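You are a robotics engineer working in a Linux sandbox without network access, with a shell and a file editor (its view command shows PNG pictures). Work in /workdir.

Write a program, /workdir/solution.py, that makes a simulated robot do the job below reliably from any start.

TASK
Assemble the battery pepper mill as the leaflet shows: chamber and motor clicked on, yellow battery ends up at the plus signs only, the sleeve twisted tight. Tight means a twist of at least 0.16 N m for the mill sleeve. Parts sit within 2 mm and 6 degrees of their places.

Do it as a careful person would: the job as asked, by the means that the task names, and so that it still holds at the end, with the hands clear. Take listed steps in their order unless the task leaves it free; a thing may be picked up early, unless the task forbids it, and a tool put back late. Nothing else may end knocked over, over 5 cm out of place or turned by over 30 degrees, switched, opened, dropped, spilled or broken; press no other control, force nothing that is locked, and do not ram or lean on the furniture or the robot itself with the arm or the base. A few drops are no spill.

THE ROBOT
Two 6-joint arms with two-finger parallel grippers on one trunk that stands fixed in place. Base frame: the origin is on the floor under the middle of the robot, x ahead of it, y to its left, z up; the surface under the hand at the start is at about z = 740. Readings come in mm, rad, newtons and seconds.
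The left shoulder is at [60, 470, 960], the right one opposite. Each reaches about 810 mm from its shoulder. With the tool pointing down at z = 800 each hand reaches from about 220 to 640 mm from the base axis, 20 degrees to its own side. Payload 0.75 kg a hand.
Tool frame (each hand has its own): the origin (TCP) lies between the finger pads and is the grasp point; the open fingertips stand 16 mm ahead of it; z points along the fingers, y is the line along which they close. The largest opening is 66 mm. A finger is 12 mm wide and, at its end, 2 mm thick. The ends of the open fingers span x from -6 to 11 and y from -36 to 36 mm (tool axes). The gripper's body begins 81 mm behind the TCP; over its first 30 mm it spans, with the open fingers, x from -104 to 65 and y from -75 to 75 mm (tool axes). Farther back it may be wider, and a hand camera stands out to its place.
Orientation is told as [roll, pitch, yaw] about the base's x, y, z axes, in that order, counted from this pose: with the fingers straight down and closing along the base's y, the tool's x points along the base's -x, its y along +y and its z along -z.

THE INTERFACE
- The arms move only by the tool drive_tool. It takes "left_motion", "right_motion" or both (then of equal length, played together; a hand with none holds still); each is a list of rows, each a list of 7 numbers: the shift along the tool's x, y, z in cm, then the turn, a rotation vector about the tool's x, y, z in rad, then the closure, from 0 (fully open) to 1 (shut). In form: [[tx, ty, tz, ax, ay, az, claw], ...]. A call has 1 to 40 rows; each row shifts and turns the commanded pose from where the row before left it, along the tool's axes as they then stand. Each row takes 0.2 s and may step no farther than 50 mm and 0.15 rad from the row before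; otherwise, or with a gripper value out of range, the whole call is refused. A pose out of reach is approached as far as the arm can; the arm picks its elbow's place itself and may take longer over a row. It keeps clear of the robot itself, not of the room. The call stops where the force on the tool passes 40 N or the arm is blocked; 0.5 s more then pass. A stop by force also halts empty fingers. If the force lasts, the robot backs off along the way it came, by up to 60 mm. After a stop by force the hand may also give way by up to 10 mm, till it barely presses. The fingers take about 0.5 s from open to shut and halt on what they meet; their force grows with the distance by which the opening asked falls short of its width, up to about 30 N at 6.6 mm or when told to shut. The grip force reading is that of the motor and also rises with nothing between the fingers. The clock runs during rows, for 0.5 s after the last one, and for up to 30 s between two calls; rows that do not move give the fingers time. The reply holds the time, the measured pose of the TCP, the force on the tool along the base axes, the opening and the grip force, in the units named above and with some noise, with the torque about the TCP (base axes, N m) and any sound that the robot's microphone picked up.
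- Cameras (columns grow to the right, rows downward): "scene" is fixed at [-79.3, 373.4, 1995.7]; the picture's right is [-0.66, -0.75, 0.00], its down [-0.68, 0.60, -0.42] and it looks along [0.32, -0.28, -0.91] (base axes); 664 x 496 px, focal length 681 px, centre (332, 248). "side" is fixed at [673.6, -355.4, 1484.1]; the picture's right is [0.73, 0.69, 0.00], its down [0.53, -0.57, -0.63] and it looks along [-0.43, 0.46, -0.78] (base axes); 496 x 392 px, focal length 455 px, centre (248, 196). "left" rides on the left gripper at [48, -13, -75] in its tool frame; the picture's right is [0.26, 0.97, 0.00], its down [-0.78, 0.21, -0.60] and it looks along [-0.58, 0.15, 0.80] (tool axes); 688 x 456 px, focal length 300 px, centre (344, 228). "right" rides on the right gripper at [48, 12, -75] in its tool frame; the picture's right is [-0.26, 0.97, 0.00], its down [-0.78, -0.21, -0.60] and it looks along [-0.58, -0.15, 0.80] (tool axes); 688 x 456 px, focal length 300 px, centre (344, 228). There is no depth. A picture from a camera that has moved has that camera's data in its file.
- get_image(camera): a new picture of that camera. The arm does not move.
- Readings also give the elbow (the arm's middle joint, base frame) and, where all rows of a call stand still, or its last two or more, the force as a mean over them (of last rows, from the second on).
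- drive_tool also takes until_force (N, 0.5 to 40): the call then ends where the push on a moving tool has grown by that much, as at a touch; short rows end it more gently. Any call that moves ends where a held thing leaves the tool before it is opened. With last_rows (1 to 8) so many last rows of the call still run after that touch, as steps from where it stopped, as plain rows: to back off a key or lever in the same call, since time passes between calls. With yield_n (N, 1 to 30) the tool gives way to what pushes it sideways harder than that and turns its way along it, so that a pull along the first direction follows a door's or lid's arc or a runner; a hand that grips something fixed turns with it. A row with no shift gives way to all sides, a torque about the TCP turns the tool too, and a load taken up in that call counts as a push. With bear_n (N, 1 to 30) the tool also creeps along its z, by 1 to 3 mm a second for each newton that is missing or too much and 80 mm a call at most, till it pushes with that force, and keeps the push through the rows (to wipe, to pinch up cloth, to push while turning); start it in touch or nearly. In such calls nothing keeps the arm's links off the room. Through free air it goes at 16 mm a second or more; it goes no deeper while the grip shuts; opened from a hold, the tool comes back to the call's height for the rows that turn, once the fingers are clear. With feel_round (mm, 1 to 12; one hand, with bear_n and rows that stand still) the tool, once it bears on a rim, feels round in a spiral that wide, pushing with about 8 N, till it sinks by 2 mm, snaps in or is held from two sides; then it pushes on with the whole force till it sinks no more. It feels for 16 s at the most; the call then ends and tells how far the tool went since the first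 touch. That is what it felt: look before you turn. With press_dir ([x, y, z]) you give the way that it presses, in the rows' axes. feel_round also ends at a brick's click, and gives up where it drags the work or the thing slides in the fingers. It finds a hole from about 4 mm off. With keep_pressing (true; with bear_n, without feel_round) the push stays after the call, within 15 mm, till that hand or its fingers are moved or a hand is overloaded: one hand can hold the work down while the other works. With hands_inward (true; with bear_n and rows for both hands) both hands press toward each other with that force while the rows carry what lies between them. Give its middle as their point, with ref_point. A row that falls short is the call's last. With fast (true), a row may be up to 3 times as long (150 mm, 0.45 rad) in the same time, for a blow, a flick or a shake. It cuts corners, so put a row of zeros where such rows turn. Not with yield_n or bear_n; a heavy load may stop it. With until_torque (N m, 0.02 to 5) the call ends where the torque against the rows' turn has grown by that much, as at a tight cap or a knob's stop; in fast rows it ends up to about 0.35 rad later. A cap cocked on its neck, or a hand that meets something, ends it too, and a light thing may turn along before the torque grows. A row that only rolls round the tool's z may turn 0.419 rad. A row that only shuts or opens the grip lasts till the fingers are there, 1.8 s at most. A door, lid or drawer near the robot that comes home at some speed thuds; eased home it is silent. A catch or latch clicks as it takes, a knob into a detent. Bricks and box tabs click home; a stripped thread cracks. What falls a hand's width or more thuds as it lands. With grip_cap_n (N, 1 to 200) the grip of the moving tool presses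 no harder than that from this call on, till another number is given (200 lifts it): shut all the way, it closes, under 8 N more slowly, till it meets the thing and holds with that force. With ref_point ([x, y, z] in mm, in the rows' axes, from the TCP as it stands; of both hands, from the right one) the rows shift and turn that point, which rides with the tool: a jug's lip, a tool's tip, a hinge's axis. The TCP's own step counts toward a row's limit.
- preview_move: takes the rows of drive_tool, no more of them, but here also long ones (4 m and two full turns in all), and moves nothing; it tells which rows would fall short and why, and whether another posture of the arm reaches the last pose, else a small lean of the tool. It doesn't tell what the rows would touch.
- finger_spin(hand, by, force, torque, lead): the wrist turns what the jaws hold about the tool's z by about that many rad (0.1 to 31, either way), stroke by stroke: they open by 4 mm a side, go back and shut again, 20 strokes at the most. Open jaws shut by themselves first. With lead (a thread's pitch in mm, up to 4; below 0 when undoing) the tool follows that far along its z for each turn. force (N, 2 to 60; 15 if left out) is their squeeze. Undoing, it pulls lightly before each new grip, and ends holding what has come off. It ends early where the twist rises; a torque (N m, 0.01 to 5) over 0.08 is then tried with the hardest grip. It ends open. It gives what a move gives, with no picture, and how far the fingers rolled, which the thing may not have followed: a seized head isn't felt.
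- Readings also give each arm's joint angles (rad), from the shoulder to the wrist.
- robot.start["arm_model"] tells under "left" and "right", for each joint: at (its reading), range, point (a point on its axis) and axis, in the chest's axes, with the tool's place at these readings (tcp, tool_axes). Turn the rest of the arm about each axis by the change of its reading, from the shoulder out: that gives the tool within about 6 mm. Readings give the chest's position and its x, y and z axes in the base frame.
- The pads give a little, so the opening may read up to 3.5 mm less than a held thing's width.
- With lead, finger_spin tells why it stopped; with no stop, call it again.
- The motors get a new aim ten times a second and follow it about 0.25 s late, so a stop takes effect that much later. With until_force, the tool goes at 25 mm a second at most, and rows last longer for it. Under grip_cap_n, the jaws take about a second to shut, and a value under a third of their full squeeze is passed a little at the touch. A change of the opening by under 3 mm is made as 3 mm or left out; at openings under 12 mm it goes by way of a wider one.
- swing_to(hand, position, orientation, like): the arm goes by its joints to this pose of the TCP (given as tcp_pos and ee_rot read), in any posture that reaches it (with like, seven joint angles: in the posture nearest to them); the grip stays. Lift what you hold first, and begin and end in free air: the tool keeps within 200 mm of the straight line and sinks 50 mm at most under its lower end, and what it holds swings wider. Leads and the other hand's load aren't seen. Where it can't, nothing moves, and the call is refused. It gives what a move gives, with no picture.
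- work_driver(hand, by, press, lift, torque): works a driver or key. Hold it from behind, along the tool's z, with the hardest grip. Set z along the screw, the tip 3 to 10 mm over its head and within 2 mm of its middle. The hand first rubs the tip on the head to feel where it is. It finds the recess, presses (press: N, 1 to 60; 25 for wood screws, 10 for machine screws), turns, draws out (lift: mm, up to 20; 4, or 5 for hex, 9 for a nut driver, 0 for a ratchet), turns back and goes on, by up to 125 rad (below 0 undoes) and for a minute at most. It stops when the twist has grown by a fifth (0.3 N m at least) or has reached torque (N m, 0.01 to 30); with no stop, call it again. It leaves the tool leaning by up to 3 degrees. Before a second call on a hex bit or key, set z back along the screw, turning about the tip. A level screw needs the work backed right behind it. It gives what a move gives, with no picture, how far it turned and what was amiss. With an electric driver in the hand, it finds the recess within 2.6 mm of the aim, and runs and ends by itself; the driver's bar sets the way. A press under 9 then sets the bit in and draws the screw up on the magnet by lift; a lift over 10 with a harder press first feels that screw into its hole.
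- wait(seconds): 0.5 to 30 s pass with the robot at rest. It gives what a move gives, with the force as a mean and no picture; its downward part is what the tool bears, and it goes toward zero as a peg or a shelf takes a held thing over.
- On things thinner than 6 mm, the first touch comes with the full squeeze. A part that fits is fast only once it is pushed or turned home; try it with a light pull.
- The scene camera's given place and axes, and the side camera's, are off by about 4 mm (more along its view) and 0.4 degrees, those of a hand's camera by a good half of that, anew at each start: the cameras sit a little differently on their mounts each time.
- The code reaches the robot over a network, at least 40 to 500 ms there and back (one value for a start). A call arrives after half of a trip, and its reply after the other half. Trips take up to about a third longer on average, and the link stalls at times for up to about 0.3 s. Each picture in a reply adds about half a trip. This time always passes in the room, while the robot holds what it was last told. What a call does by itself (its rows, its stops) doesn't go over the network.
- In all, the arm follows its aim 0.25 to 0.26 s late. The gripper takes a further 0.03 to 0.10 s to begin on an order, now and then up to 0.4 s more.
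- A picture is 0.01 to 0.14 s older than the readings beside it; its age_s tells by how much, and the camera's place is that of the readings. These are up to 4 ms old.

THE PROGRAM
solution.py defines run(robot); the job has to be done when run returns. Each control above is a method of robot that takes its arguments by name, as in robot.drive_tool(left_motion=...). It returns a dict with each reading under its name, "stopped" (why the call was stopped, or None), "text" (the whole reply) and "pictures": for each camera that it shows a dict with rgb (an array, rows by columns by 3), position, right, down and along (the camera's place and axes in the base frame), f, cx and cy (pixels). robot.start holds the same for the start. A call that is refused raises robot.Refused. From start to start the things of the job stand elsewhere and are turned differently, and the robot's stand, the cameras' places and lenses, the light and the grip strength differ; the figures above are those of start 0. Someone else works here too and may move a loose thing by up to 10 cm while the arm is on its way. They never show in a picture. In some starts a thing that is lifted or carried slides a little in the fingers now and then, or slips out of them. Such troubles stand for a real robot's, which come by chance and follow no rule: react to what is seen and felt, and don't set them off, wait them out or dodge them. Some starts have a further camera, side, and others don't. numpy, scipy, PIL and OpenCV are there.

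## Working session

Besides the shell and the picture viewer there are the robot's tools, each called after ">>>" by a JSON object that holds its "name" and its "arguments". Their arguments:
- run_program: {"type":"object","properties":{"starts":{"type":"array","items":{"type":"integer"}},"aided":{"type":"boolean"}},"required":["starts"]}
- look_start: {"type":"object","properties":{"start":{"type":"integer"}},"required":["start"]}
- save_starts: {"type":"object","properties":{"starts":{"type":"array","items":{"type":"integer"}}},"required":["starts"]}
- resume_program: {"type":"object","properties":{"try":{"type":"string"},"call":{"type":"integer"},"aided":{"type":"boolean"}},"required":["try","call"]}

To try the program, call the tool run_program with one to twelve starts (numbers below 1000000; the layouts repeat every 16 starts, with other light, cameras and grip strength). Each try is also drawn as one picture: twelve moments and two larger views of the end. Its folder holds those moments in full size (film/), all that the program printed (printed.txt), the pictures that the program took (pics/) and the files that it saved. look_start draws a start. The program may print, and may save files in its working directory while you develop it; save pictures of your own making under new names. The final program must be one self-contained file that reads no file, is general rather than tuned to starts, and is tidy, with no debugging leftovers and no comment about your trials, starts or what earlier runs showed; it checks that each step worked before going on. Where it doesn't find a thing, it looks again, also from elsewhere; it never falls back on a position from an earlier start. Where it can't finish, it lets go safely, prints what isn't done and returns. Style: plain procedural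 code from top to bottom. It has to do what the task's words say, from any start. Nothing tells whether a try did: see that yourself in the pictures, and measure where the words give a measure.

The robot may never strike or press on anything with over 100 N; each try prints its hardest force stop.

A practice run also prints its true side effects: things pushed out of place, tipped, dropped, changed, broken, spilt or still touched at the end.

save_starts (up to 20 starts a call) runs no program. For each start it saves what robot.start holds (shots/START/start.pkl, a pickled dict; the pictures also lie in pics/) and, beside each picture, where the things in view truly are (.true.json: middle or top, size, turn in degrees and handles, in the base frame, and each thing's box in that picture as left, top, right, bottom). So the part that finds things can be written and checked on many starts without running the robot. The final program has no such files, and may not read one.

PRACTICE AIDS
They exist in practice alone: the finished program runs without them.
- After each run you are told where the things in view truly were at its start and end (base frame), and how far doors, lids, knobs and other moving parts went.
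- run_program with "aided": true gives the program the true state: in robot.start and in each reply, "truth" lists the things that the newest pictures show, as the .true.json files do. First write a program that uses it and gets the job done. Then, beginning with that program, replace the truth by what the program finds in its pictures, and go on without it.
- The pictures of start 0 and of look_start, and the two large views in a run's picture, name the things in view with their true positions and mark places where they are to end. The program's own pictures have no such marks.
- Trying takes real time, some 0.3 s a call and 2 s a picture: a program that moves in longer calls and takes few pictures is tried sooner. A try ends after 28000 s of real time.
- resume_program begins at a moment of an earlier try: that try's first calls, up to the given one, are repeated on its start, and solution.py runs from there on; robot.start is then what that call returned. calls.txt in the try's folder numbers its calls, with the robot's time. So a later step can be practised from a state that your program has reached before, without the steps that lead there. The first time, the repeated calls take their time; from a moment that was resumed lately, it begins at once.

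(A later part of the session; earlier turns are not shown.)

>>> {"name": "run_program", "arguments": {"starts": [230,240,241,242,243,244,245,246,247,248]}}

```text
start 230: the program ran to its end; ended at 1833 s after 1106 calls; force stops 0; side effects: none; picture: runs/044_start230/film.png
truly, at the start (base frame, mm): mill foot middle [370.0, 78.0, 760.0], turned -77.0 degrees; burr ring middle [453.0, 443.0, 753.0], turned -145.0 degrees; burr shaft middle [495.0, 181.0, 769.0], turned 114.0 degrees; battery middle [305.0, -37.0, 757.0], turned -90.0 degrees; battery middle [305.0, -83.0, 757.0], turned -90.0 degrees; battery middle [305.0, -129.0, 757.0], turned -90.0 degrees; battery middle [305.0, -175.0, 757.0], turned -90.0 degrees; pepper chamber middle [421.0, 324.0, 772.0], turned -120.0 degrees; motor unit middle [371.0, 208.0, 770.0], turned -100.0 degrees; mill sleeve middle [453.0, -123.0, 776.0], turned 177.0 degrees; grinder parts board middle [379.0, 342.0, 745.0], turned -94.0 degrees; battery parts board middle [355.0, -105.0, 749.0], turned -90.0 degrees; leaflet middle [643.0, 116.0, 873.0], turned -96.0 degrees; milk chocolate middle [295.0, -355.0, 748.0], turned -87.0 degrees; mint chocolate middle [220.0, -355.0, 748.0], turned -93.0 degrees; marshmallow pack middle [380.0, -353.0, 752.0], turned -94.0 degrees
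truly, at the end (base frame, mm): mill foot middle [370.0, 81.0, 760.0], turned -101.0 degrees; burr ring middle [370.0, 81.0, 773.0], turned 88.0 degrees; burr shaft middle [370.0, 81.0, 794.0], turned 69.0 degrees; battery middle [362.0, 91.0, 906.0], turned -31.0 degrees; battery middle [377.0, 70.0, 906.0], turned -9.0 degrees; battery middle [380.0, 88.0, 906.0], turned 157.0 degrees; battery middle [359.0, 74.0, 906.0], turned 131.0 degrees; pepper chamber middle [370.0, 81.0, 797.0], turned -152.0 degrees; motor unit middle [370.0, 81.0, 865.0], turned -99.0 degrees; mill sleeve middle [370.0, 81.0, 896.0], turned 16.0 degrees; milk chocolate middle [295.0, -355.0, 748.0], turned -87.0 degrees; mint chocolate middle [220.0, -355.0, 748.0], turned -93.0 degrees; marshmallow pack middle [380.0, -353.0, 752.0], turned -94.0 degrees; grinder parts board middle [379.0, 342.0, 745.0], turned -94.0 degrees; brown pizza box left front ear middle [258.0, -452.0, 741.0], turned to -0.0 degrees (shut 90.0, open 0.0); brown pizza box left side middle [368.0, -452.0, 741.0], turned to 0.0 degrees (shut 90.0, open 0.0)
truly, parts that move: brown pizza box left front ear turns from 90 (shut) to 0 (open) degrees: -0 at the start, -0 to -0 on the way, -0 at the end; brown pizza box left side turns from 90 (shut) to 0 (open) degrees: 0 at the start, 0 to 0 on the way, 0 at the end; brown pizza box left back ear turns from 90 (shut) to 0 (open) degrees: 0 at the start, 0 to 0 on the way, 0 at the end; brown pizza box left lid wing turns from 90 (shut) to 0 (open) degrees: 0 at the start, 0 to 0 on the way, 0 at the end; brown pizza box front wall turns from 90 (shut) to 0 (open) degrees: -0 at the start, -0 to -0 on the way, -0 at the end; brown pizza box wall top turns from 90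 (shut) to 0 (open) degrees: -0 at the start, -0 to -0 on the way, -0 at the end
[]

start 240: the program ran to its end; ended at 1648 s after 1035 calls; force stops 0; side effects: none; picture: runs/044_start240/film.png
truly, at the start (base frame, mm): mill foot middle [371.0, 132.0, 760.0], turned -82.0 degrees; burr ring middle [425.0, 332.0, 758.0], turned 138.0 degrees; burr shaft middle [440.0, 98.0, 769.0], turned -61.0 degrees; battery middle [305.0, -5.0, 757.0], turned -96.0 degrees; battery middle [301.0, -51.0, 757.0], turned -96.0 degrees; battery middle [296.0, -97.0, 757.0], turned -96.0 degrees; battery middle [292.0, -143.0, 757.0], turned -96.0 degrees; pepper chamber middle [394.0, 264.0, 772.0], turned -75.0 degrees; motor unit middle [269.0, 161.0, 764.0], turned 60.0 degrees; mill sleeve middle [430.0, -89.0, 776.0], turned -156.0 degrees; battery parts board middle [348.0, -78.0, 749.0], turned -96.0 degrees; marshmallow pack middle [380.0, -352.0, 752.0], turned -94.0 degrees; milk chocolate middle [295.0, -355.0, 748.0], turned -87.0 degrees; grinder parts board middle [343.0, 349.0, 745.0], turned -109.0 degrees; cracker pack middle [480.0, -337.0, 751.0], turned -88.0 degrees; mint chocolate middle [220.0, -355.0, 748.0], turned -93.0 degrees
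truly, at the end (base frame, mm): mill foot middle [366.0, 101.0, 760.0], turned -104.0 degrees; burr ring middle [366.0, 102.0, 773.0], turned 77.0 degrees; burr shaft middle [366.0, 101.0, 794.0], turned -100.0 degrees; battery middle [379.0, 103.0, 906.0], turned -96.0 degrees; battery middle [364.0, 114.0, 906.0], turned -47.0 degrees; battery middle [369.0, 89.0, 906.0], turned -102.0 degrees; battery middle [354.0, 97.0, 906.0], turned 103.0 degrees; pepper chamber middle [366.0, 101.0, 797.0], turned -110.0 degrees; motor unit middle [366.0, 101.0, 865.0], turned 58.0 degrees; mill sleeve middle [366.0, 101.0, 896.0], turned 93.0 degrees; milk chocolate middle [295.0, -355.0, 748.0], turned -87.0 degrees; grinder parts board middle [343.0, 349.0, 745.0], turned -109.0 degrees; marshmallow pack middle [380.0, -352.0, 752.0], turned -94.0 degrees; mint chocolate middle [220.0, -355.0, 748.0], turned -93.0 degrees; brown pizza box left front ear middle [258.0, -452.0, 741.0], turned to -0.0 degrees (shut 90.0, open 0.0); brown pizza box left side middle [368.0, -452.0, 741.0], turned to 0.0 degrees (shut 90.0, open 0.0)
truly, parts that move: brown pizza box left front ear turns from 90 (shut) to 0 (open) degrees: -0 at the start, -0 to -0 on the way, -0 at the end; brown pizza box left side turns from 90 (shut) to 0 (open) degrees: 0 at the start, 0 to 0 on the way, 0 at the end; brown pizza box left back ear turns from 90 (shut) to 0 (open) degrees: 0 at the start, 0 to 0 on the way, 0 at the end
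[]

start 241: the program ran to its end; ended at 1785 s after 1187 calls; force stops 0; side effects: none; picture: runs/044_start241/film.png
truly, at the start (base frame, mm): mill foot middle [472.0, 135.0, 760.0], turned -114.0 degrees; burr ring middle [582.0, 99.0, 748.0], turned 125.0 degrees; burr shaft middle [590.0, 236.0, 769.0], turned 79.0 degrees; battery middle [406.0, 25.0, 757.0], turned -95.0 degrees; battery middle [402.0, -21.0, 757.0], turned -95.0 degrees; battery middle [398.0, -67.0, 757.0], turned -95.0 degrees; battery middle [393.0, -112.0, 757.0], turned -95.0 degrees; pepper chamber middle [525.0, 427.0, 772.0], turned 1.0 degrees; motor unit middle [507.0, 246.0, 764.0], turned -103.0 degrees; mill sleeve middle [491.0, -4.0, 776.0], turned -35.0 degrees; battery parts board middle [450.0, -48.0, 749.0], turned -95.0 degrees; mint chocolate middle [320.0, -305.0, 748.0], turned -93.0 degrees; milk chocolate middle [395.0, -305.0, 748.0], turned -87.0 degrees; grinder parts board middle [475.0, 385.0, 745.0], turned -94.0 degrees; marshmallow pack middle [480.0, -302.0, 752.0], turned -94.0 degrees; cracker pack middle [580.0, -287.0, 751.0], turned -88.0 degrees
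truly, at the end (base frame, mm): mill foot middle [319.0, 117.0, 760.0], turned 54.0 degrees; burr ring middle [319.0, 118.0, 773.0], turned -26.0 degrees; burr shaft middle [319.0, 118.0, 794.0], turned 147.0 degrees; battery middle [332.0, 114.0, 906.0], turned -102.0 degrees; battery middle [307.0, 121.0, 906.0], turned 146.0 degrees; battery middle [315.0, 106.0, 906.0], turned -15.0 degrees; battery middle [323.0, 128.0, 906.0], turned -21.0 degrees; pepper chamber middle [319.0, 117.0, 797.0], turned -79.0 degrees; motor unit middle [319.0, 117.0, 865.0], turned 27.0 degrees; mill sleeve middle [319.0, 117.0, 896.0], turned -82.0 degrees; mint chocolate middle [320.0, -305.0, 748.0], turned -93.0 degrees; milk chocolate middle [395.0, -305.0, 748.0], turned -87.0 degrees; brown pizza box left front ear middle [359.0, -402.0, 741.0], turned to -0.0 degrees (shut 90.0, open 0.0); marshmallow pack middle [480.0, -302.0, 752.0], turned -94.0 degrees; brown pizza box inner wall middle [306.0, -505.0, 741.0], turned to 0.0 degrees (shut 90.0, open 0.0); brown pizza box wall top middle [333.0, -505.0, 741.0], turned to -0.0 degrees (shut 90.0, open 0.0)
truly, parts that move: brown pizza box left front ear turns from 90 (shut) to 0 (open) degrees: -0 at the start, -0 to -0 on the way, -0 at the end; brown pizza box inner wall turns from 90 (shut) to 0 (open) degrees: 0 at the start, 0 to 0 on the way, 0 at the end; brown pizza box wall top turns from 90 (shut) to 0 (open) degrees: -0 at the start, -0 to -0 on the way, -0 at the end; brown pizza box left side turns from 90 (shut) to 0 (open) degrees: 0 at the start, 0 to 0 on the way, 0 at the end; brown pizza box front wall turns from 90 (shut) to 0 (open) degrees: -0 at the start, -0 to -0 on the way, -0 at the end
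[]

start 242: the program ran to its end; ended at 2289 s after 1220 calls; force stops 0; side effects: none; picture: runs/044_start242/film.png
truly, at the start (base frame, mm): mill foot middle [396.0, 43.0, 760.0], turned -83.0 degrees; burr ring middle [448.0, 393.0, 748.0], turned -153.0 degrees; burr shaft middle [358.0, 170.0, 779.0], turned -133.0 degrees; battery middle [358.0, -65.0, 757.0], turned -97.0 degrees; battery middle [353.0, -110.0, 757.0], turned -97.0 degrees; battery middle [347.0, -156.0, 757.0], turned -97.0 degrees; battery middle [341.0, -202.0, 757.0], turned -97.0 degrees; pepper chamber middle [462.0, 206.0, 772.0], turned -66.0 degrees; motor unit middle [349.0, 230.0, 774.0], turned 132.0 degrees; mill sleeve middle [469.0, -198.0, 776.0], turned 78.0 degrees; grinder parts board middle [390.0, 254.0, 745.0], turned -88.0 degrees; battery parts board middle [399.0, -139.0, 749.0], turned -97.0 degrees; leaflet middle [669.0, 91.0, 873.0], turned -92.0 degrees; mint chocolate middle [270.0, -405.0, 748.0], turned -93.0 degrees
truly, at the end (base frame, mm): mill foot middle [307.0, 59.0, 760.0], turned -155.0 degrees; burr ring middle [307.0, 59.0, 773.0], turned 135.0 degrees; burr shaft middle [307.0, 59.0, 794.0], turned -167.0 degrees; battery middle [297.0, 65.0, 906.0], turned 128.0 degrees; battery middle [318.0, 52.0, 906.0], turned 169.0 degrees; battery middle [301.0, 48.0, 906.0], turned -1.0 degrees; battery middle [313.0, 70.0, 906.0], turned -4.0 degrees; pepper chamber middle [307.0, 59.0, 797.0], turned -120.0 degrees; motor unit middle [307.0, 59.0, 865.0], turned -166.0 degrees; mill sleeve middle [307.0, 59.0, 896.0], turned 145.0 degrees; mint chocolate middle [270.0, -405.0, 748.0], turned -93.0 degrees; milk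 chocolate middle [345.0, -405.0, 748.0], turned -87.0 degrees; grinder parts board middle [390.0, 254.0, 745.0], turned -88.0 degrees; marshmallow pack middle [430.0, -403.0, 752.0], turned -94.0 degrees; brown pizza box left front ear middle [308.0, -502.0, 741.0], turned to -0.0 degrees (shut 90.0, open 0.0); brown pizza box left side middle [418.0, -502.0, 741.0], turned to 0.0 degrees (shut 90.0, open 0.0)
truly, parts that move: brown pizza box left front ear turns from 90 (shut) to 0 (open) degrees: -0 at the start, -0 to -0 on the way, -0 at the end; brown pizza box left side turns from 90 (shut) to 0 (open) degrees: 0 at the start, 0 to 0 on the way, 0 at the end; brown pizza box left back ear turns from 90 (shut) to 0 (open) degrees: 0 at the start, 0 to 0 on the way, 0 at the end; brown pizza box front wall turns from 90 (shut) to 0 (open) degrees: -0 at the start, -0 to -0 on the way, -0 at the end
[]

start 243: the program ran to its end; ended at 1858 s after 1129 calls; force stops 0; side effects: none; picture: runs/044_start243/film.png
truly, at the start (base frame, mm): mill foot middle [474.0, 198.0, 760.0], turned -92.0 degrees; burr ring middle [584.0, 92.0, 748.0], turned 116.0 degrees; burr shaft middle [315.0, 268.0, 769.0], turned -178.0 degrees; battery middle [405.0, 13.0, 757.0], turned -90.0 degrees; battery middle [405.0, -33.0, 757.0], turned -90.0 degrees; battery middle [405.0, -79.0, 757.0], turned -90.0 degrees; battery middle [405.0, -125.0, 757.0], turned -90.0 degrees; pepper chamber middle [514.0, 304.0, 772.0], turned 67.0 degrees; motor unit middle [602.0, 432.0, 764.0], turned -92.0 degrees; mill sleeve middle [567.0, -41.0, 773.0], turned -83.0 degrees; grinder parts board middle [476.0, 398.0, 745.0], turned -93.0 degrees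; battery parts board middle [455.0, -55.0, 749.0], turned -90.0 degrees; leaflet middle [715.0, 160.0, 873.0], turned -90.0 degrees; mint chocolate middle [320.0, -305.0, 748.0], turned -93.0 degrees; milk chocolate middle [395.0, -305.0, 748.0], turned -87.0 degrees
truly, at the end (base frame, mm): mill foot middle [303.0, 101.0, 760.0], turned -106.0 degrees; burr ring middle [303.0, 101.0, 773.0], turned -38.0 degrees; burr shaft middle [303.0, 101.0, 794.0], turned 140.0 degrees; battery middle [307.0, 90.0, 906.0], turned -128.0 degrees; battery middle [298.0, 113.0, 906.0], turned 91.0 degrees; battery middle [291.0, 97.0, 906.0], turned -49.0 degrees; battery middle [314.0, 105.0, 906.0], turned -55.0 degrees; pepper chamber middle [303.0, 101.0, 797.0], turned 0.0 degrees; motor unit middle [303.0, 101.0, 865.0], turned -25.0 degrees; mill sleeve middle [303.0, 101.0, 896.0], turned 158.0 degrees; mint chocolate middle [320.0, -305.0, 748.0], turned -93.0 degrees; brown pizza box left front ear middle [358.0, -402.0, 741.0], turned to -0.0 degrees (shut 90.0, open 0.0); milk chocolate middle [395.0, -305.0, 748.0], turned -87.0 degrees; brown pizza box inner wall middle [306.0, -505.0, 741.0], turned to 0.0 degrees (shut 90.0, open 0.0); brown pizza box wall top middle [333.0, -505.0, 741.0], turned to -0.0 degrees (shut 90.0, open 0.0); brown pizza box front wall middle [360.0, -505.0, 741.0], turned to -0.0 degrees (shut 90.0, open 0.0)
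truly, parts that move: brown pizza box left front ear turns from 90 (shut) to 0 (open) degrees: -0 at the start, -0 to -0 on the way, -0 at the end; brown pizza box inner wall turns from 90 (shut) to 0 (open) degrees: 0 at the start, 0 to 0 on the way, 0 at the end; brown pizza box wall top turns from 90 (shut) to 0 (open) degrees: -0 at the start, -0 to -0 on the way, -0 at the end; brown pizza box left side turns from 90 (shut) to 0 (open) degrees: 0 at the start, 0 to 0 on the way, 0 at the end; brown pizza box front wall turns from 90 (shut) to 0 (open) degrees: -0 at the start, -0 to -0 on the way, -0 at the end
[]

start 244: the program ran to its end; ended at 2013 s after 1136 calls; force stops 0; side effects: none; picture: runs/044_start244/film.png
truly, at the start (base frame, mm): mill foot middle [507.0, 113.0, 760.0], turned -80.0 degrees; burr ring middle [548.0, 344.0, 758.0], turned 60.0 degrees; burr shaft middle [604.0, 186.0, 769.0], turned -69.0 degrees; battery middle [455.0, -36.0, 757.0], turned -90.0 degrees; battery middle [455.0, -82.0, 757.0], turned -90.0 degrees; battery middle [455.0, -128.0, 757.0], turned -90.0 degrees; battery middle [455.0, -174.0, 757.0], turned -90.0 degrees; pepper chamber middle [493.0, 397.0, 772.0], turned -56.0 degrees; motor unit middle [358.0, 396.0, 770.0], turned 158.0 degrees; mill sleeve middle [597.0, -70.0, 776.0], turned -152.0 degrees; grinder parts board middle [490.0, 333.0, 745.0], turned -103.0 degrees; battery parts board middle [505.0, -105.0, 749.0], turned -90.0 degrees; mint chocolate middle [370.0, -355.0, 748.0], turned -93.0 degrees
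truly, at the end (base frame, mm): mill foot middle [346.0, 61.0, 760.0], turned 170.0 degrees; burr ring middle [347.0, 61.0, 773.0], turned -10.0 degrees; burr shaft middle [347.0, 61.0, 794.0], turned -168.0 degrees; battery middle [338.0, 71.0, 906.0], turned 93.0 degrees; battery middle [353.0, 51.0, 906.0], turned 153.0 degrees; battery middle [335.0, 53.0, 906.0], turned -2.0 degrees; battery middle [356.0, 69.0, 906.0], turned 4.0 degrees; pepper chamber middle [346.0, 61.0, 797.0], turned -117.0 degrees; motor unit middle [346.0, 61.0, 865.0], turned -6.0 degrees; mill sleeve middle [346.0, 61.0, 896.0], turned 22.0 degrees; mint chocolate middle [370.0, -355.0, 748.0], turned -93.0 degrees; milk chocolate middle [445.0, -355.0, 748.0], turned -87.0 degrees; brown pizza box left front ear middle [409.0, -452.0, 741.0], turned to -0.0 degrees (shut 90.0, open 0.0); grinder parts board middle [490.0, 333.0, 745.0], turned -103.0 degrees; marshmallow pack middle [530.0, -352.0, 752.0], turned -94.0 degrees; brown pizza box inner wall middle [356.0, -555.0, 741.0], turned to 0.0 degrees (shut 90.0, open 0.0)
truly, parts that move: brown pizza box left front ear turns from 90 (shut) to 0 (open) degrees: -0 at the start, -0 to -0 on the way, -0 at the end; brown pizza box inner wall turns from 90 (shut) to 0 (open) degrees: 0 at the start, 0 to 0 on the way, 0 at the end; brown pizza box wall top turns from 90 (shut) to 0 (open) degrees: -0 at the start, -0 to -0 on the way, -0 at the end; brown pizza box front wall turns from 90 (shut) to 0 (open) degrees: -0 at the start, -0 to -0 on the way, -0 at the end; brown pizza box left side turns from 90 (shut) to 0 (open) degrees: 0 at the start, 0 to 0 on the way, 0 at the end; brown pizza box left back ear turns from 90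 (shut) to 0 (open) degrees: 0 at the start, 0 to 0 on the way, 0 at the end; brown pizza box left lid wing turns from 90 (shut) to 0 (open) degrees: 0 at the start, 0 to 0 on the way, 0 at the end
[]

start 245: the program ran to its end; ended at 1578 s after 1075 calls; force stops 0; side effects: none; picture: runs/044_start245/film.png
truly, at the start (base frame, mm): mill foot middle [497.0, 46.0, 760.0], turned -96.0 degrees; burr ring middle [499.0, 119.0, 748.0], turned 58.0 degrees; burr shaft middle [543.0, 137.0, 769.0], turned -171.0 degrees; battery middle [405.0, -84.0, 757.0], turned -97.0 degrees; battery middle [399.0, -129.0, 757.0], turned -97.0 degrees; battery middle [394.0, -175.0, 757.0], turned -97.0 degrees; battery middle [388.0, -220.0, 757.0], turned -97.0 degrees; pepper chamber middle [562.0, 257.0, 769.0], turned -143.0 degrees; motor unit middle [367.0, 404.0, 764.0], turned 105.0 degrees; mill sleeve middle [528.0, -158.0, 776.0], turned -142.0 degrees; grinder parts board middle [450.0, 266.0, 745.0], turned -92.0 degrees; battery parts board middle [446.0, -158.0, 749.0], turned -97.0 degrees; leaflet middle [741.0, 50.0, 873.0], turned -89.0 degrees
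truly, at the end (base frame, mm): mill foot middle [326.0, 59.0, 760.0], turned 110.0 degrees; burr ring middle [326.0, 59.0, 773.0], turned -35.0 degrees; burr shaft middle [326.0, 59.0, 794.0], turned -144.0 degrees; battery middle [314.0, 59.0, 906.0], turned 95.0 degrees; battery middle [338.0, 59.0, 906.0], turned 116.0 degrees; battery middle [324.0, 72.0, 906.0], turned -30.0 degrees; battery middle [326.0, 47.0, 906.0], turned -38.0 degrees; pepper chamber middle [326.0, 59.0, 797.0], turned 34.0 degrees; motor unit middle [326.0, 59.0, 865.0], turned 46.0 degrees; mill sleeve middle [326.0, 59.0, 896.0], turned 46.0 degrees; mint chocolate middle [320.0, -405.0, 748.0], turned -93.0 degrees; milk chocolate middle [395.0, -405.0, 748.0], turned -87.0 degrees; grinder parts board middle [450.0, 266.0, 745.0], turned -92.0 degrees; brown pizza box left front ear middle [358.0, -502.0, 741.0], turned to -0.0 degrees (shut 90.0, open 0.0); marshmallow pack middle [480.0, -403.0, 752.0], turned -94.0 degrees; battery parts board middle [444.0, -162.0, 749.0], turned -96.0 degrees
truly, parts that move: brown pizza box left front ear turns from 90 (shut) to 0 (open) degrees: -0 at the start, -0 to -0 on the way, -0 at the end; brown pizza box left side turns from 90 (shut) to 0 (open) degrees: 0 at the start, 0 to 0 on the way, 0 at the end; brown pizza box inner wall turns from 90 (shut) to 0 (open) degrees: 0 at the start, 0 to 0 on the way, 0 at the end; brown pizza box wall top turns from 90 (shut) to 0 (open) degrees: -0 at the start, -0 to -0 on the way, -0 at the end; brown pizza box left back ear turns from 90 (shut) to 0 (open) degrees: 0 at the start, 0 to 0 on the way, 0 at the end
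[]

start 246: the program ran to its end; ended at 1899 s after 1275 calls; force stops 0; side effects: none; picture: runs/044_start246/film.png
truly, at the start (base frame, mm): mill foot middle [370.0, 78.0, 760.0], turned -77.0 degrees; burr ring middle [453.0, 443.0, 753.0], turned -145.0 degrees; burr shaft middle [495.0, 181.0, 769.0], turned 114.0 degrees; battery middle [305.0, -37.0, 757.0], turned -90.0 degrees; battery middle [305.0, -83.0, 757.0], turned -90.0 degrees; battery middle [305.0, -129.0, 757.0], turned -90.0 degrees; battery middle [305.0, -175.0, 757.0], turned -90.0 degrees; pepper chamber middle [421.0, 324.0, 772.0], turned -120.0 degrees; motor unit middle [371.0, 208.0, 770.0], turned -100.0 degrees; mill sleeve middle [453.0, -123.0, 776.0], turned 177.0 degrees; battery parts board middle [355.0, -105.0, 749.0], turned -90.0 degrees; grinder parts board middle [379.0, 342.0, 745.0], turned -94.0 degrees; leaflet middle [643.0, 116.0, 873.0], turned -96.0 degrees; milk chocolate middle [295.0, -355.0, 748.0], turned -87.0 degrees; mint chocolate middle [220.0, -355.0, 748.0], turned -93.0 degrees; marshmallow pack middle [380.0, -353.0, 752.0], turned -94.0 degrees
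truly, at the end (base frame, mm): mill foot middle [369.0, 82.0, 760.0], turned -93.0 degrees; burr ring middle [369.0, 82.0, 773.0], turned 118.0 degrees; burr shaft middle [369.0, 82.0, 794.0], turned 88.0 degrees; battery middle [380.0, 75.0, 906.0], turned -108.0 degrees; battery middle [363.0, 71.0, 906.0], turned 137.0 degrees; battery middle [375.0, 93.0, 906.0], turned 57.0 degrees; battery middle [359.0, 87.0, 906.0], turned -27.0 degrees; pepper chamber middle [369.0, 82.0, 797.0], turned -148.0 degrees; motor unit middle [369.0, 82.0, 865.0], turned 106.0 degrees; mill sleeve middle [369.0, 82.0, 896.0], turned -3.0 degrees; milk chocolate middle [295.0, -355.0, 748.0], turned -87.0 degrees; mint chocolate middle [220.0, -355.0, 748.0], turned -93.0 degrees; marshmallow pack middle [380.0, -353.0, 752.0], turned -94.0 degrees; grinder parts board middle [379.0, 342.0, 745.0], turned -94.0 degrees; brown pizza box left front ear middle [258.0, -452.0, 741.0], turned to -0.0 degrees (shut 90.0, open 0.0); brown pizza box left side middle [368.0, -452.0, 741.0], turned to 0.0 degrees (shut 90.0, open 0.0)
truly, parts that move: brown pizza box left front ear turns from 90 (shut) to 0 (open) degrees: -0 at the start, -0 to -0 on the way, -0 at the end; brown pizza box left side turns from 90 (shut) to 0 (open) degrees: 0 at the start, 0 to 0 on the way, 0 at the end; brown pizza box left back ear turns from 90 (shut) to 0 (open) degrees: 0 at the start, 0 to 0 on the way, 0 at the end; brown pizza box front wall turns from 90 (shut) to 0 (open) degrees: -0 at the start, -0 to -0 on the way, -0 at the end; brown pizza box left lid wing turns from 90 (shut) to 0 (open) degrees: 0 at the start, 0 to 0 on the way, 0 at the end; brown pizza box lid flap turns from 90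 (shut) to 0 (open) degrees: 0 at the start, 0 to 0 on the way, 0 at the end
[]

start 247: the program ran to its end; ended at 1907 s after 1208 calls; force stops 0; side effects: none; picture: runs/044_start247/film.png
truly, at the start (base frame, mm): mill foot middle [427.0, -9.0, 760.0], turned -122.0 degrees; burr ring middle [302.0, 98.0, 753.0], turned -60.0 degrees; burr shaft middle [488.0, -36.0, 769.0], turned -67.0 degrees; battery middle [356.0, -174.0, 757.0], turned -96.0 degrees; battery middle [351.0, -219.0, 757.0], turned -96.0 degrees; battery middle [346.0, -265.0, 757.0], turned -96.0 degrees; battery middle [341.0, -311.0, 757.0], turned -96.0 degrees; pepper chamber middle [524.0, 139.0, 769.0], turned -21.0 degrees; motor unit middle [344.0, 286.0, 764.0], turned 118.0 degrees; mill sleeve middle [497.0, -253.0, 775.0], turned 149.0 degrees; battery parts board middle [398.0, -247.0, 749.0], turned -96.0 degrees; grinder parts board middle [400.0, 174.0, 745.0], turned -76.0 degrees
truly, at the end (base frame, mm): mill foot middle [295.0, 21.0, 760.0], turned -49.0 degrees; burr shaft middle [294.0, 21.0, 794.0], turned -24.0 degrees; battery middle [295.0, 33.0, 906.0], turned 43.0 degrees; battery middle [294.0, 8.0, 906.0], turned 36.0 degrees; battery middle [283.0, 21.0, 906.0], turned -84.0 degrees; battery middle [306.0, 20.0, 906.0], turned -92.0 degrees; pepper chamber middle [295.0, 21.0, 797.0], turned 153.0 degrees; mill sleeve middle [295.0, 21.0, 896.0], turned -9.0 degrees; battery parts board middle [397.0, -250.0, 749.0], turned -95.0 degrees; mint chocolate middle [270.0, -505.0, 748.0], turned -93.0 degrees; milk chocolate middle [345.0, -505.0, 748.0], turned -87.0 degrees; grinder parts board middle [400.0, 174.0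, 745.0], turned -76.0 degrees; marshmallow pack middle [430.0, -503.0, 752.0], turned -94.0 degrees; brown pizza box left front ear middle [308.0, -602.0, 741.0], turned to -0.0 degrees (shut 90.0, open 0.0); cracker pack middle [530.0, -487.0, 751.0], turned -88.0 degrees; brown pizza box left side middle [418.0, -602.0, 741.0], turned to 0.0 degrees (shut 90.0, open 0.0)
truly, parts that move: brown pizza box left side turns from 90 (shut) to 0 (open) degrees: 0 at the start, 0 to 0 on the way, 0 at the end; brown pizza box left front ear turns from 90 (shut) to 0 (open) degrees: -0 at the start, -0 to -0 on the way, -0 at the end; brown pizza box left back ear turns from 90 (shut) to 0 (open) degrees: 0 at the start, 0 to 0 on the way, 0 at the end
[]

start 248: the program ran to its end; ended at 1701 s after 1174 calls; force stops 0; side effects: none; picture: runs/044_start248/film.png
truly, at the start (base frame, mm): mill foot middle [409.0, 75.0, 760.0], turned -82.0 degrees; burr ring middle [403.0, 251.0, 758.0], turned -153.0 degrees; burr shaft middle [262.0, 200.0, 769.0], turned -120.0 degrees; battery middle [356.0, -27.0, 757.0], turned -95.0 degrees; battery middle [352.0, -73.0, 757.0], turned -95.0 degrees; battery middle [347.0, -119.0, 757.0], turned -95.0 degrees; battery middle [343.0, -165.0, 757.0], turned -95.0 degrees; pepper chamber middle [522.0, 234.0, 767.0], turned 14.0 degrees; motor unit middle [510.0, 328.0, 770.0], turned 65.0 degrees; mill sleeve middle [490.0, -125.0, 776.0], turned 140.0 degrees; battery parts board middle [399.0, -100.0, 749.0], turned -95.0 degrees; grinder parts board middle [398.0, 318.0, 745.0], turned -87.0 degrees; milk chocolate middle [345.0, -355.0, 748.0], turned -87.0 degrees; marshmallow pack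 middle [430.0, -353.0, 752.0], turned -94.0 degrees; mint chocolate middle [270.0, -355.0, 748.0], turned -93.0 degrees; leaflet middle [698.0, 130.0, 873.0], turned -87.0 degrees
truly, at the end (base frame, mm): mill foot middle [316.0, 106.0, 760.0], turned -114.0 degrees; burr ring middle [316.0, 106.0, 773.0], turned 143.0 degrees; burr shaft middle [316.0, 106.0, 794.0], turned -96.0 degrees; battery middle [312.0, 94.0, 906.0], turned 16.0 degrees; battery middle [321.0, 118.0, 906.0], turned 14.0 degrees; battery middle [328.0, 100.0, 906.0], turned 166.0 degrees; battery middle [305.0, 110.0, 906.0], turned 132.0 degrees; pepper chamber middle [316.0, 106.0, 797.0], turned 68.0 degrees; motor unit middle [316.0, 106.0, 865.0], turned -156.0 degrees; mill sleeve middle [316.0, 106.0, 896.0], turned 56.0 degrees; mint chocolate middle [270.0, -355.0, 748.0], turned -93.0 degrees; milk chocolate middle [345.0, -355.0, 748.0], turned -87.0 degrees; grinder parts board middle [398.0, 318.0, 745.0], turned -87.0 degrees; marshmallow pack middle [430.0, -353.0, 752.0], turned -94.0 degrees; brown pizza box left front ear middle [308.0, -452.0, 741.0], turned to -0.0 degrees (shut 90.0, open 0.0); brown pizza box left side middle [418.0, -452.0, 741.0], turned to 0.0 degrees (shut 90.0, open 0.0)
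truly, parts that move: brown pizza box left front ear turns from 90 (shut) to 0 (open) degrees: -0 at the start, -0 to -0 on the way, -0 at the end; brown pizza box left side turns from 90 (shut) to 0 (open) degrees: 0 at the start, 0 to 0 on the way, 0 at the end; brown pizza box left back ear turns from 90 (shut) to 0 (open) degrees: 0 at the start, 0 to 0 on the way, 0 at the end; brown pizza box front wall turns from 90 (shut) to 0 (open) degrees: -0 at the start, -0 to -0 on the way, -0 at the end
[]
```

```bash
cd /workdir; cat dev/tr.sh; for s in 230 240 241 242 243 244 245 246 247 248; do echo "== $s"; grep -E "^[0-9]+ s:|Not done|assembled|Traceback|DEV twist|DEV tight" runs/044_start$s/log.txt | cut -c1-200; done
```

```text
#!/bin/bash
for d in runs/$1_*; do echo "== ${d#*start}"; grep -E "^[0-9]+ s:|Error|Not done|DEV twist|DEV detour|DEV rel|heard: (thud|pop|crack)|DEV holder" $d/log.txt | sed -E "s/\('[a-z ]+', /(/g" | cut -c1-${W:-170} | head -${N:-24}; done
== 230
681 s: the motor is not held as it should be
695 s: the motor has to be taken anew
1245 s: the fingers did not get hold of the battery
DEV twist 0.11 0.06 -0.05 0.01 0.05 0.18 0.21 0.25 0.25 [-0.4  0.5 16. ] 
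The mill is assembled and twisted tight.
== 240
DEV twist 0.16 0.22 0.27 0.32 0.31 0.34 0.35 0.20 0.09 0.13 0.10 0.24 0.45 [-0.9  1.2 20.2] 
The mill is assembled and twisted tight.
== 241
153 s: the foot is not seen where it lay a moment ago
168 s: the foot is not where it was taken to be
1317 s: the fingers did not get hold of the battery
DEV twist 0.14 0.19 0.27 0.29 0.28 0.39 0.22 0.14 0.16 0.18 0.30 0.35 [ 0.8 -1.  23.4] 
The mill is assembled and twisted tight.
== 242
722 s: the motor is not where it was taken to be
1780 s: the pictures do not show the mill and its next part as they should be
1838 s: the pictures do not show the mill and its next part as they should be
1892 s: the pictures do not show the mill and its next part as they should be
DEV twist 0.15 0.22 0.23 0.27 0.32 0.35 0.39 0.28 [ 1.6 -2.1 23. ] 
The mill is assembled and twisted tight.
== 243
DEV twist 0.12 0.17 0.21 0.22 0.22 0.24 0.27 0.21 0.12 0.11 0.09 0.12 0.27 0.23 0.31 0.21 0.10 0.14 0.15 [ 0.3 -0.7 20. ] 
The mill is assembled and twisted tight.
== 244
873 s: the motor stops 10 mm over its place
1658 s: the sleeve is not seen where it lay a moment ago
DEV twist 0.16 0.19 0.20 0.24 0.24 0.33 0.24 0.26 [-2.7  4.7 18.3] 
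The mill is assembled and twisted tight.
== 245
932 s: the battery has slid in the fingers
DEV twist 0.10 0.10 0.08 0.09 0.11 0.13 0.23 0.20 0.21 0.17 0.14 0.09 0.09 0.10 0.13 0.24 0.28 [-3.3  4.2 18.4] 
The mill is assembled and twisted tight.
== 246
212 s: something is in the way where the motor is to be set down
339 s: the motor has slid in the fingers
372 s: the motor is not where it was taken to be
921 s: the motor stops 8 mm over its place
DEV twist 0.07 0.10 0.19 0.26 0.27 0.31 0.32 0.14 0.12 0.12 0.12 0.12 0.27 0.29 [ 0.4  0.3 18.6] 
The mill is assembled and twisted tight.
== 247
DEV twist 0.14 0.17 0.16 0.14 0.14 0.12 0.12 0.11 0.13 0.20 0.22 0.17 0.19 0.18 0.10 0.09 0.10 0.14 0.17 [-1.2  1.9 17.7] 
1710 s: the sleeve does not feel tight yet
DEV twist 0.22 0.17 0.08 0.22 0.31 0.25 0.10 0.11 0.11 0.11 0.20 0.26 0.30 [-2.4  5.  13.6] 
The mill is assembled and twisted tight.
== 248
432 s: the chamber is not where it was taken to be
1451 s: the pictures do not show the mill and its next part as they should be
DEV twist 0.19 0.21 0.25 0.31 0.26 0.29 0.30 0.27 [-1.3  2.7 20.4] 
The mill is assembled and twisted tight.
```

```bash
cd /workdir; cat dev/src/m_*; cat dev/src/c_*
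```

```text
# ---------------------------------------------------------------- twisting the sleeve tight

WOUND_UP = 2.7
# Torques in N m: what has to be felt at the end of the thread (the 0.16 asked for, the wrist's own friction and
# a margin), and what ends the turn at once.
TIGHT_TWIST, MOST_TWIST = 0.23, 0.55
HOLDING_RISES = (0.0, 1.0, 2.0, 4.5)


def twist_felt(hand):
    """The mean torque with which the sleeve resists a clockwise turn."""
    readings = []
    for _ in range(4):
        pause()
        readings.append(-ARM[hand].moment @ tool_pose(hand)[1][:, 2])
    return np.mean(readings)


def roll(hand, angle):
    """Turns the tool clockwise about its own axis."""
    drive(hand, [ARM[hand].command - SIDE[hand] * angle * np.eye(6)[5]])


def twist_home():
    """Turns on in small steps and gives the twists felt. Turning for longer than needed can unclick the motor."""
    felt = []
    for count in range(1, 20):
        roll(TURNER, 0.075)
        felt.append(twist_felt(TURNER))
        TRACE.append('%.2f%s' % (felt[-1], rel_step()))  # DEV
        if count > 1 and (felt[-1] > MOST_TWIST or count >= 8 and min(felt[-2:]) > TIGHT_TWIST):
            break
    print('DEV twist', *TRACE, ARM[TURNER].force, WORLD.sounds); TRACE.clear()  # DEV
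    return felt


def grip_sleeve():
    """Takes the sleeve from above, with the wrist wound up for a long turn."""
    sleeve, rot = on_mill(SLEEVE), tool_axes(0.0, np.pi / 2, 0.0)
    top = sleeve.pos - rot @ TURNING_GRIP.pos
    q = inverse(TURNER, *tool_poses(TURNING_GRIP, sleeve.pos + stand_off(TURNING_GRIP) * UP, np.eye(3)))
    if np.isnan(q).all():
        raise Trouble('the sleeve is out of reach from above')
    goal = q[np.nanargmin(np.abs(q[:, 5] - SIDE[TURNER] * WOUND_UP))]
    set_opening(TURNER, FULL_OPENING)
    travel(TURNER, goal)
    band = sleeve.pos + np.concatenate([ring_points(27.0, height, AZIMUTHS[::3]) for height in (0, 110, 135)])
    side = look_at(HOLDER, band, [], [], 190.0, [goal, inverse(TURNER, top, forward(TURNER, goal)[1])], steepest=0.4)
    measure([side, steady_look(TURNER)], 1.5)
    rel('before')  # DEV
    grasp(TURNER, sleeve, TURNING_GRIP, forward(TURNER, goal)[1])


def hold_mill(rise):
    """Takes the mill from the side. At rise 0 the pads reach up to the motor's flange, but not to the sleeve."""
    motor, choices = on_mill(MOTOR), []
    for grip in HOLDING_GRIPS:
        pos, rot = tool_poses(grip, motor.pos + rise * UP, np.eye(3))
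        value, q = ease(HOLDER, pos, rot, [-stand_off(grip) * rot[..., 2]])
        good = value > 0
        for postures in q[:, good] if good.any() else ():
            value[good] *= ramp(clearance(HOLDER, postures, FULL_OPENING, ignore=WORLD.mill), 3, 20) ** 0.5
        choices.append((value, q, grip))
    value, q, grip = max(choices, key=lambda choice: choice[0].max())
    set_opening(HOLDER, FULL_OPENING)
    best = choose(HOLDER, value, q[1], 'hold the mill')
    measure([steady_look(HOLDER)], 1.0)
    grasp(HOLDER, new_part(CHAMBER, motor.pos + rise * UP, motor.rot), grip, forward(HOLDER, q[0, best])[1])
    rel('held')  # DEV
    print('DEV holder', (tool_pose(HOLDER)[0] + 5 * tool_pose(HOLDER)[1][:, 2] - WORLD.mill[0].pos).round(1), value.max())  # DEV


def release_mill():
    open_and_leave(HOLDER, FULL_OPENING, -stand_off(HOLDING_GRIPS[0]) * tool_pose(HOLDER)[1][:, 2])


def click_on_again():
    """Draws the sleeve and the motor a little off the chamber, and presses them down until the motor snaps in."""
    hold_mill(-6.0)
    pos, rot = tool_pose(TURNER)
    glide(TURNER, pos + 5 * UP, rot, np.zeros(3), UP)
    WORLD.sounds = ''
    glide(TURNER, pos, rot, np.zeros(3), -UP)
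    press(TURNER, np.zeros(3), 40)
    WORLD.motor_loose = not clicked()
    release_mill()


def tighten():
    """Runs the sleeve down its thread, then twists it tight, pressing down meanwhile.

    The motor can turn in the chamber, so the other hand holds the mill by the motor's flange.
    """
    arm, sleeve, foot = ARM[TURNER], on_mill(SLEEVE), on_mill(FOOT)
    park(HOLDER)
    grip_sleeve()
    lag, way = arm.command - arm.read, yielding(TURNER, np.zeros(3))
    WORLD.sounds = ''
    if not WORLD.tight:
        drive(TURNER, [arm.command + 7 * way])
        for _ in range(4 * (not WORLD.twists)):
            roll(TURNER, 0.78)
        sleeve.pos = foot.pos + (SEATS[SLEEVE][0] - THREAD_LENGTH) * foot.rot[:, 2]
        drive(TURNER, [arm.command + 12 * way])
        hold_mill(HOLDING_RISES[WORLD.twists % len(HOLDING_RISES)])
        WORLD.twists += 1
        felt = twist_home()
        WORLD.tight = np.mean(sorted(felt[-14:])[-2:]) > TIGHT_TWIST
        WORLD.motor_loose |= 'pop' in WORLD.sounds
        roll(TURNER, -felt[-1] / 12)
        release_mill()
        drive(TURNER, [arm.read + lag], rest=2)
    if WORLD.motor_loose:
        click_on_again()
    open_and_leave(TURNER, FULL_OPENING, stand_off(TURNING_GRIP) * UP)
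    measure([steady_look(HOLDER), look(TURNER)], 1.0)
    rel('after')  # DEV
    if WORLD.motor_loose or not WORLD.tight:
        raise Trouble('the motor has come loose' if WORLD.tight else 'the sleeve does not feel tight yet')


# ---------------------------------------------------------------- moving the arms

# Friction lets each joint trail its command either way, the more the farther out the hand's weight hangs.
# The shoulder also sags.
PLAY = np.array([0.0017, 0.0055, 0.002, 0.0018, 0.0035, 0.0025])
PLAY_PER_MM = np.array([0, 2.7e-5, 1.4e-5, 0, 0, 0])
SAG = np.array([0, 0.008, 0, 0, 0, 0])
STIFFNESS = np.array([150.0, 200.0, 330.0, 50.0, 90.0, 40.0]) * 1000
LEVER = np.array([500.0, 500.0, 400.0, 200.0, 250.0, 60.0])


def take_readings(reply):
    for hand, arm in ARM.items():
        arm.read_pos = np.array(reply[hand + '_tcp_pos'])
        arm.read_rot = (Rotation.from_euler('xyz', reply[hand + '_ee_rot']).as_matrix()
                        @ np.diag([-1.0, 1.0, -1.0]))
        joints = np.delete(reply[hand + '_joint angles'], 2)
        arm.read = posture_near(hand, arm.read_pos, arm.read_rot, joints, ideal=True)
        arm.width = reply[hand + '_width']
        arm.force = np.array(reply[hand + '_ft_force'])
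        arm.moment = np.array(reply[hand + '_moment'])
    WORLD.reply = reply
    WORLD.sounds += ''.join(line for line in reply['text'].splitlines() if line.startswith('heard'))
    return reply


def start_arms(robot):
    WORLD.robot, WORLD.sounds = robot, ''
    for hand in HANDS:
        ARM[hand] = Record(claw=0.0, held=None, adrift=False, ways=np.zeros(6), sag=SAG, biases=[])
        set_calibration(hand, np.zeros(30))
    take_readings(robot.start)
    for arm in ARM.values():
        arm.command = arm.read.copy()


def posture(hand):
    """The true joint angles."""
    return ARM[hand].read + joint_error(hand, ARM[hand].read)


def tool_pose(hand):
    return forward(hand, posture(hand))


def rows_through(hand, commands):
    """Rows of drive_tool that take the command through these postures, straight in joint space."""
    arm = ARM[hand]
    rows, last = [], arm.command
    for command in commands:
        for count in itertools.count(max(1, int(np.abs(command - last).max() / 0.2 + 0.999))):
            pos, rot = forward(hand, np.linspace(last, command, count + 1), ideal=True)
            shifts = np.einsum('nji,nj->ni', rot[:-1], np.diff(pos, axis=0))
            turns = turn_vector(rot[:-1].transpose(0, 2, 1) @ rot[1:])
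            if norm(shifts).max() < 48 and norm(turns).max() < 0.145:
                break
        rows += np.c_[shifts / 10, turns, np.full(count, arm.claw)].tolist()
        last = command
    return rows


def drive(hand, commands, rest=0, **options):
    """Plays a list of commanded postures, and then some rows at rest."""
    arm = ARM[hand]
    rows = rows_through(hand, commands) + [[0.0] * 6 + [arm.claw]] * rest
    for first in range(0, len(rows), 40):
        reply = take_readings(WORLD.robot.drive_tool(**{hand + '_motion': rows[first:first + 40]}, **options))
        if reply['stopped'] or any(key.startswith(hand + ' hand') for key in reply):
            arm.command, arm.ways, arm.adrift = arm.read.copy(), np.zeros(6), not reply['stopped']
            raise Trouble(f'the {hand} hand was stopped: {reply["stopped"] or "a row fell short"}')
    arm.command = ([arm.command] + commands)[-1]


def anchor(hand):
    """Makes the commanded pose known again, after a row fell short, by commanding the pose that is read."""
    arm = ARM[hand]
    command = arm.read.copy()
    take_readings(WORLD.robot.swing_to(
        hand=hand, position=WORLD.reply[hand + '_tcp_pos'], orientation=WORLD.reply[hand + '_ee_rot'],
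        like=WORLD.reply[hand + '_joint angles']))
    arm.command, arm.adrift = command, False


def pause():
    take_readings(WORLD.robot.wait(seconds=0.5))


def joint_play(hand, q):
    pos, rot = forward(hand, q)
    return PLAY + PLAY_PER_MM * np.abs(jacobian(hand, q, pos - 130 * rot[:, 2])[2])


def follow(hand, path, fine=False):
    """Moves along true postures, taking up the play of each joint that has to move.

    A fine move builds on the present command, so that it also makes up for a steady error.
    """
    arm, play, first = ARM[hand], joint_play(hand, path[-1]), posture(hand)
    lag = arm.command - arm.read
    slack = np.where(SAG > 0, np.clip(lag + arm.sag, -play, play), arm.ways * play)
    last, commands, error = first, [], lag - slack if fine else -SAG
    for q in path:
        moving = np.abs(q - last) * LEVER > 0.1
        slack = np.where(moving, np.sign(q - last) * play, slack)
        last = np.where(moving, q, last)
        commands.append(last - joint_error(hand, last) + slack + error)
    drive(hand, commands)
    arm.ways = np.sign(slack)
    sag = np.clip(arm.ways * play - arm.command + arm.read, 0, 2.3 * SAG)
    arm.sag = np.where((posture(hand) - first) * arm.ways * LEVER > 1, 0.4 * arm.sag + 0.6 * sag, arm.sag)


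def nudge(hand, point, shift, rot):
    """A short step of a point of the tool. A stiff joint is not turned back a little if the others can step in."""
    q, (pos, axes), weight = posture(hand), tool_pose(hand), np.array([1, 1, 1, 70, 70, 70])
    jac = jacobian(hand, q, pos + axes @ point) * weight[:, None]
    wanted = np.r_[shift, 0.5 * turn_vector(rot @ axes.T)] * weight
    change = np.linalg.solve(jac, wanted)
    idle = (change * ARM[hand].ways < 0) & (np.abs(change) < joint_play(hand, q)) & (PLAY_PER_MM > 0)
    instead = np.linalg.lstsq(jac * ~idle, wanted, rcond=None)[0]
    will_do = norm(jac[:3] @ instead - shift) < max(0.5, 0.45 * norm(shift))
    follow(hand, [q + (instead if will_do else change)], fine=True)


def pose_error(hand, pos, rot, point=np.zeros(3)):
    """How far a point of the tool (tool frame) is from where this pose puts it, and the angle."""
    p, r = tool_pose(hand)
    return pos + rot @ point - p - r @ point, norm(turn_vector(rot @ r.T))


def set_opening(hand, width, **options):
    ARM[hand].claw = float(np.clip(1 - width / FULL_OPENING, 0, 1))
    drive(hand, [], rest=1, **options)
```

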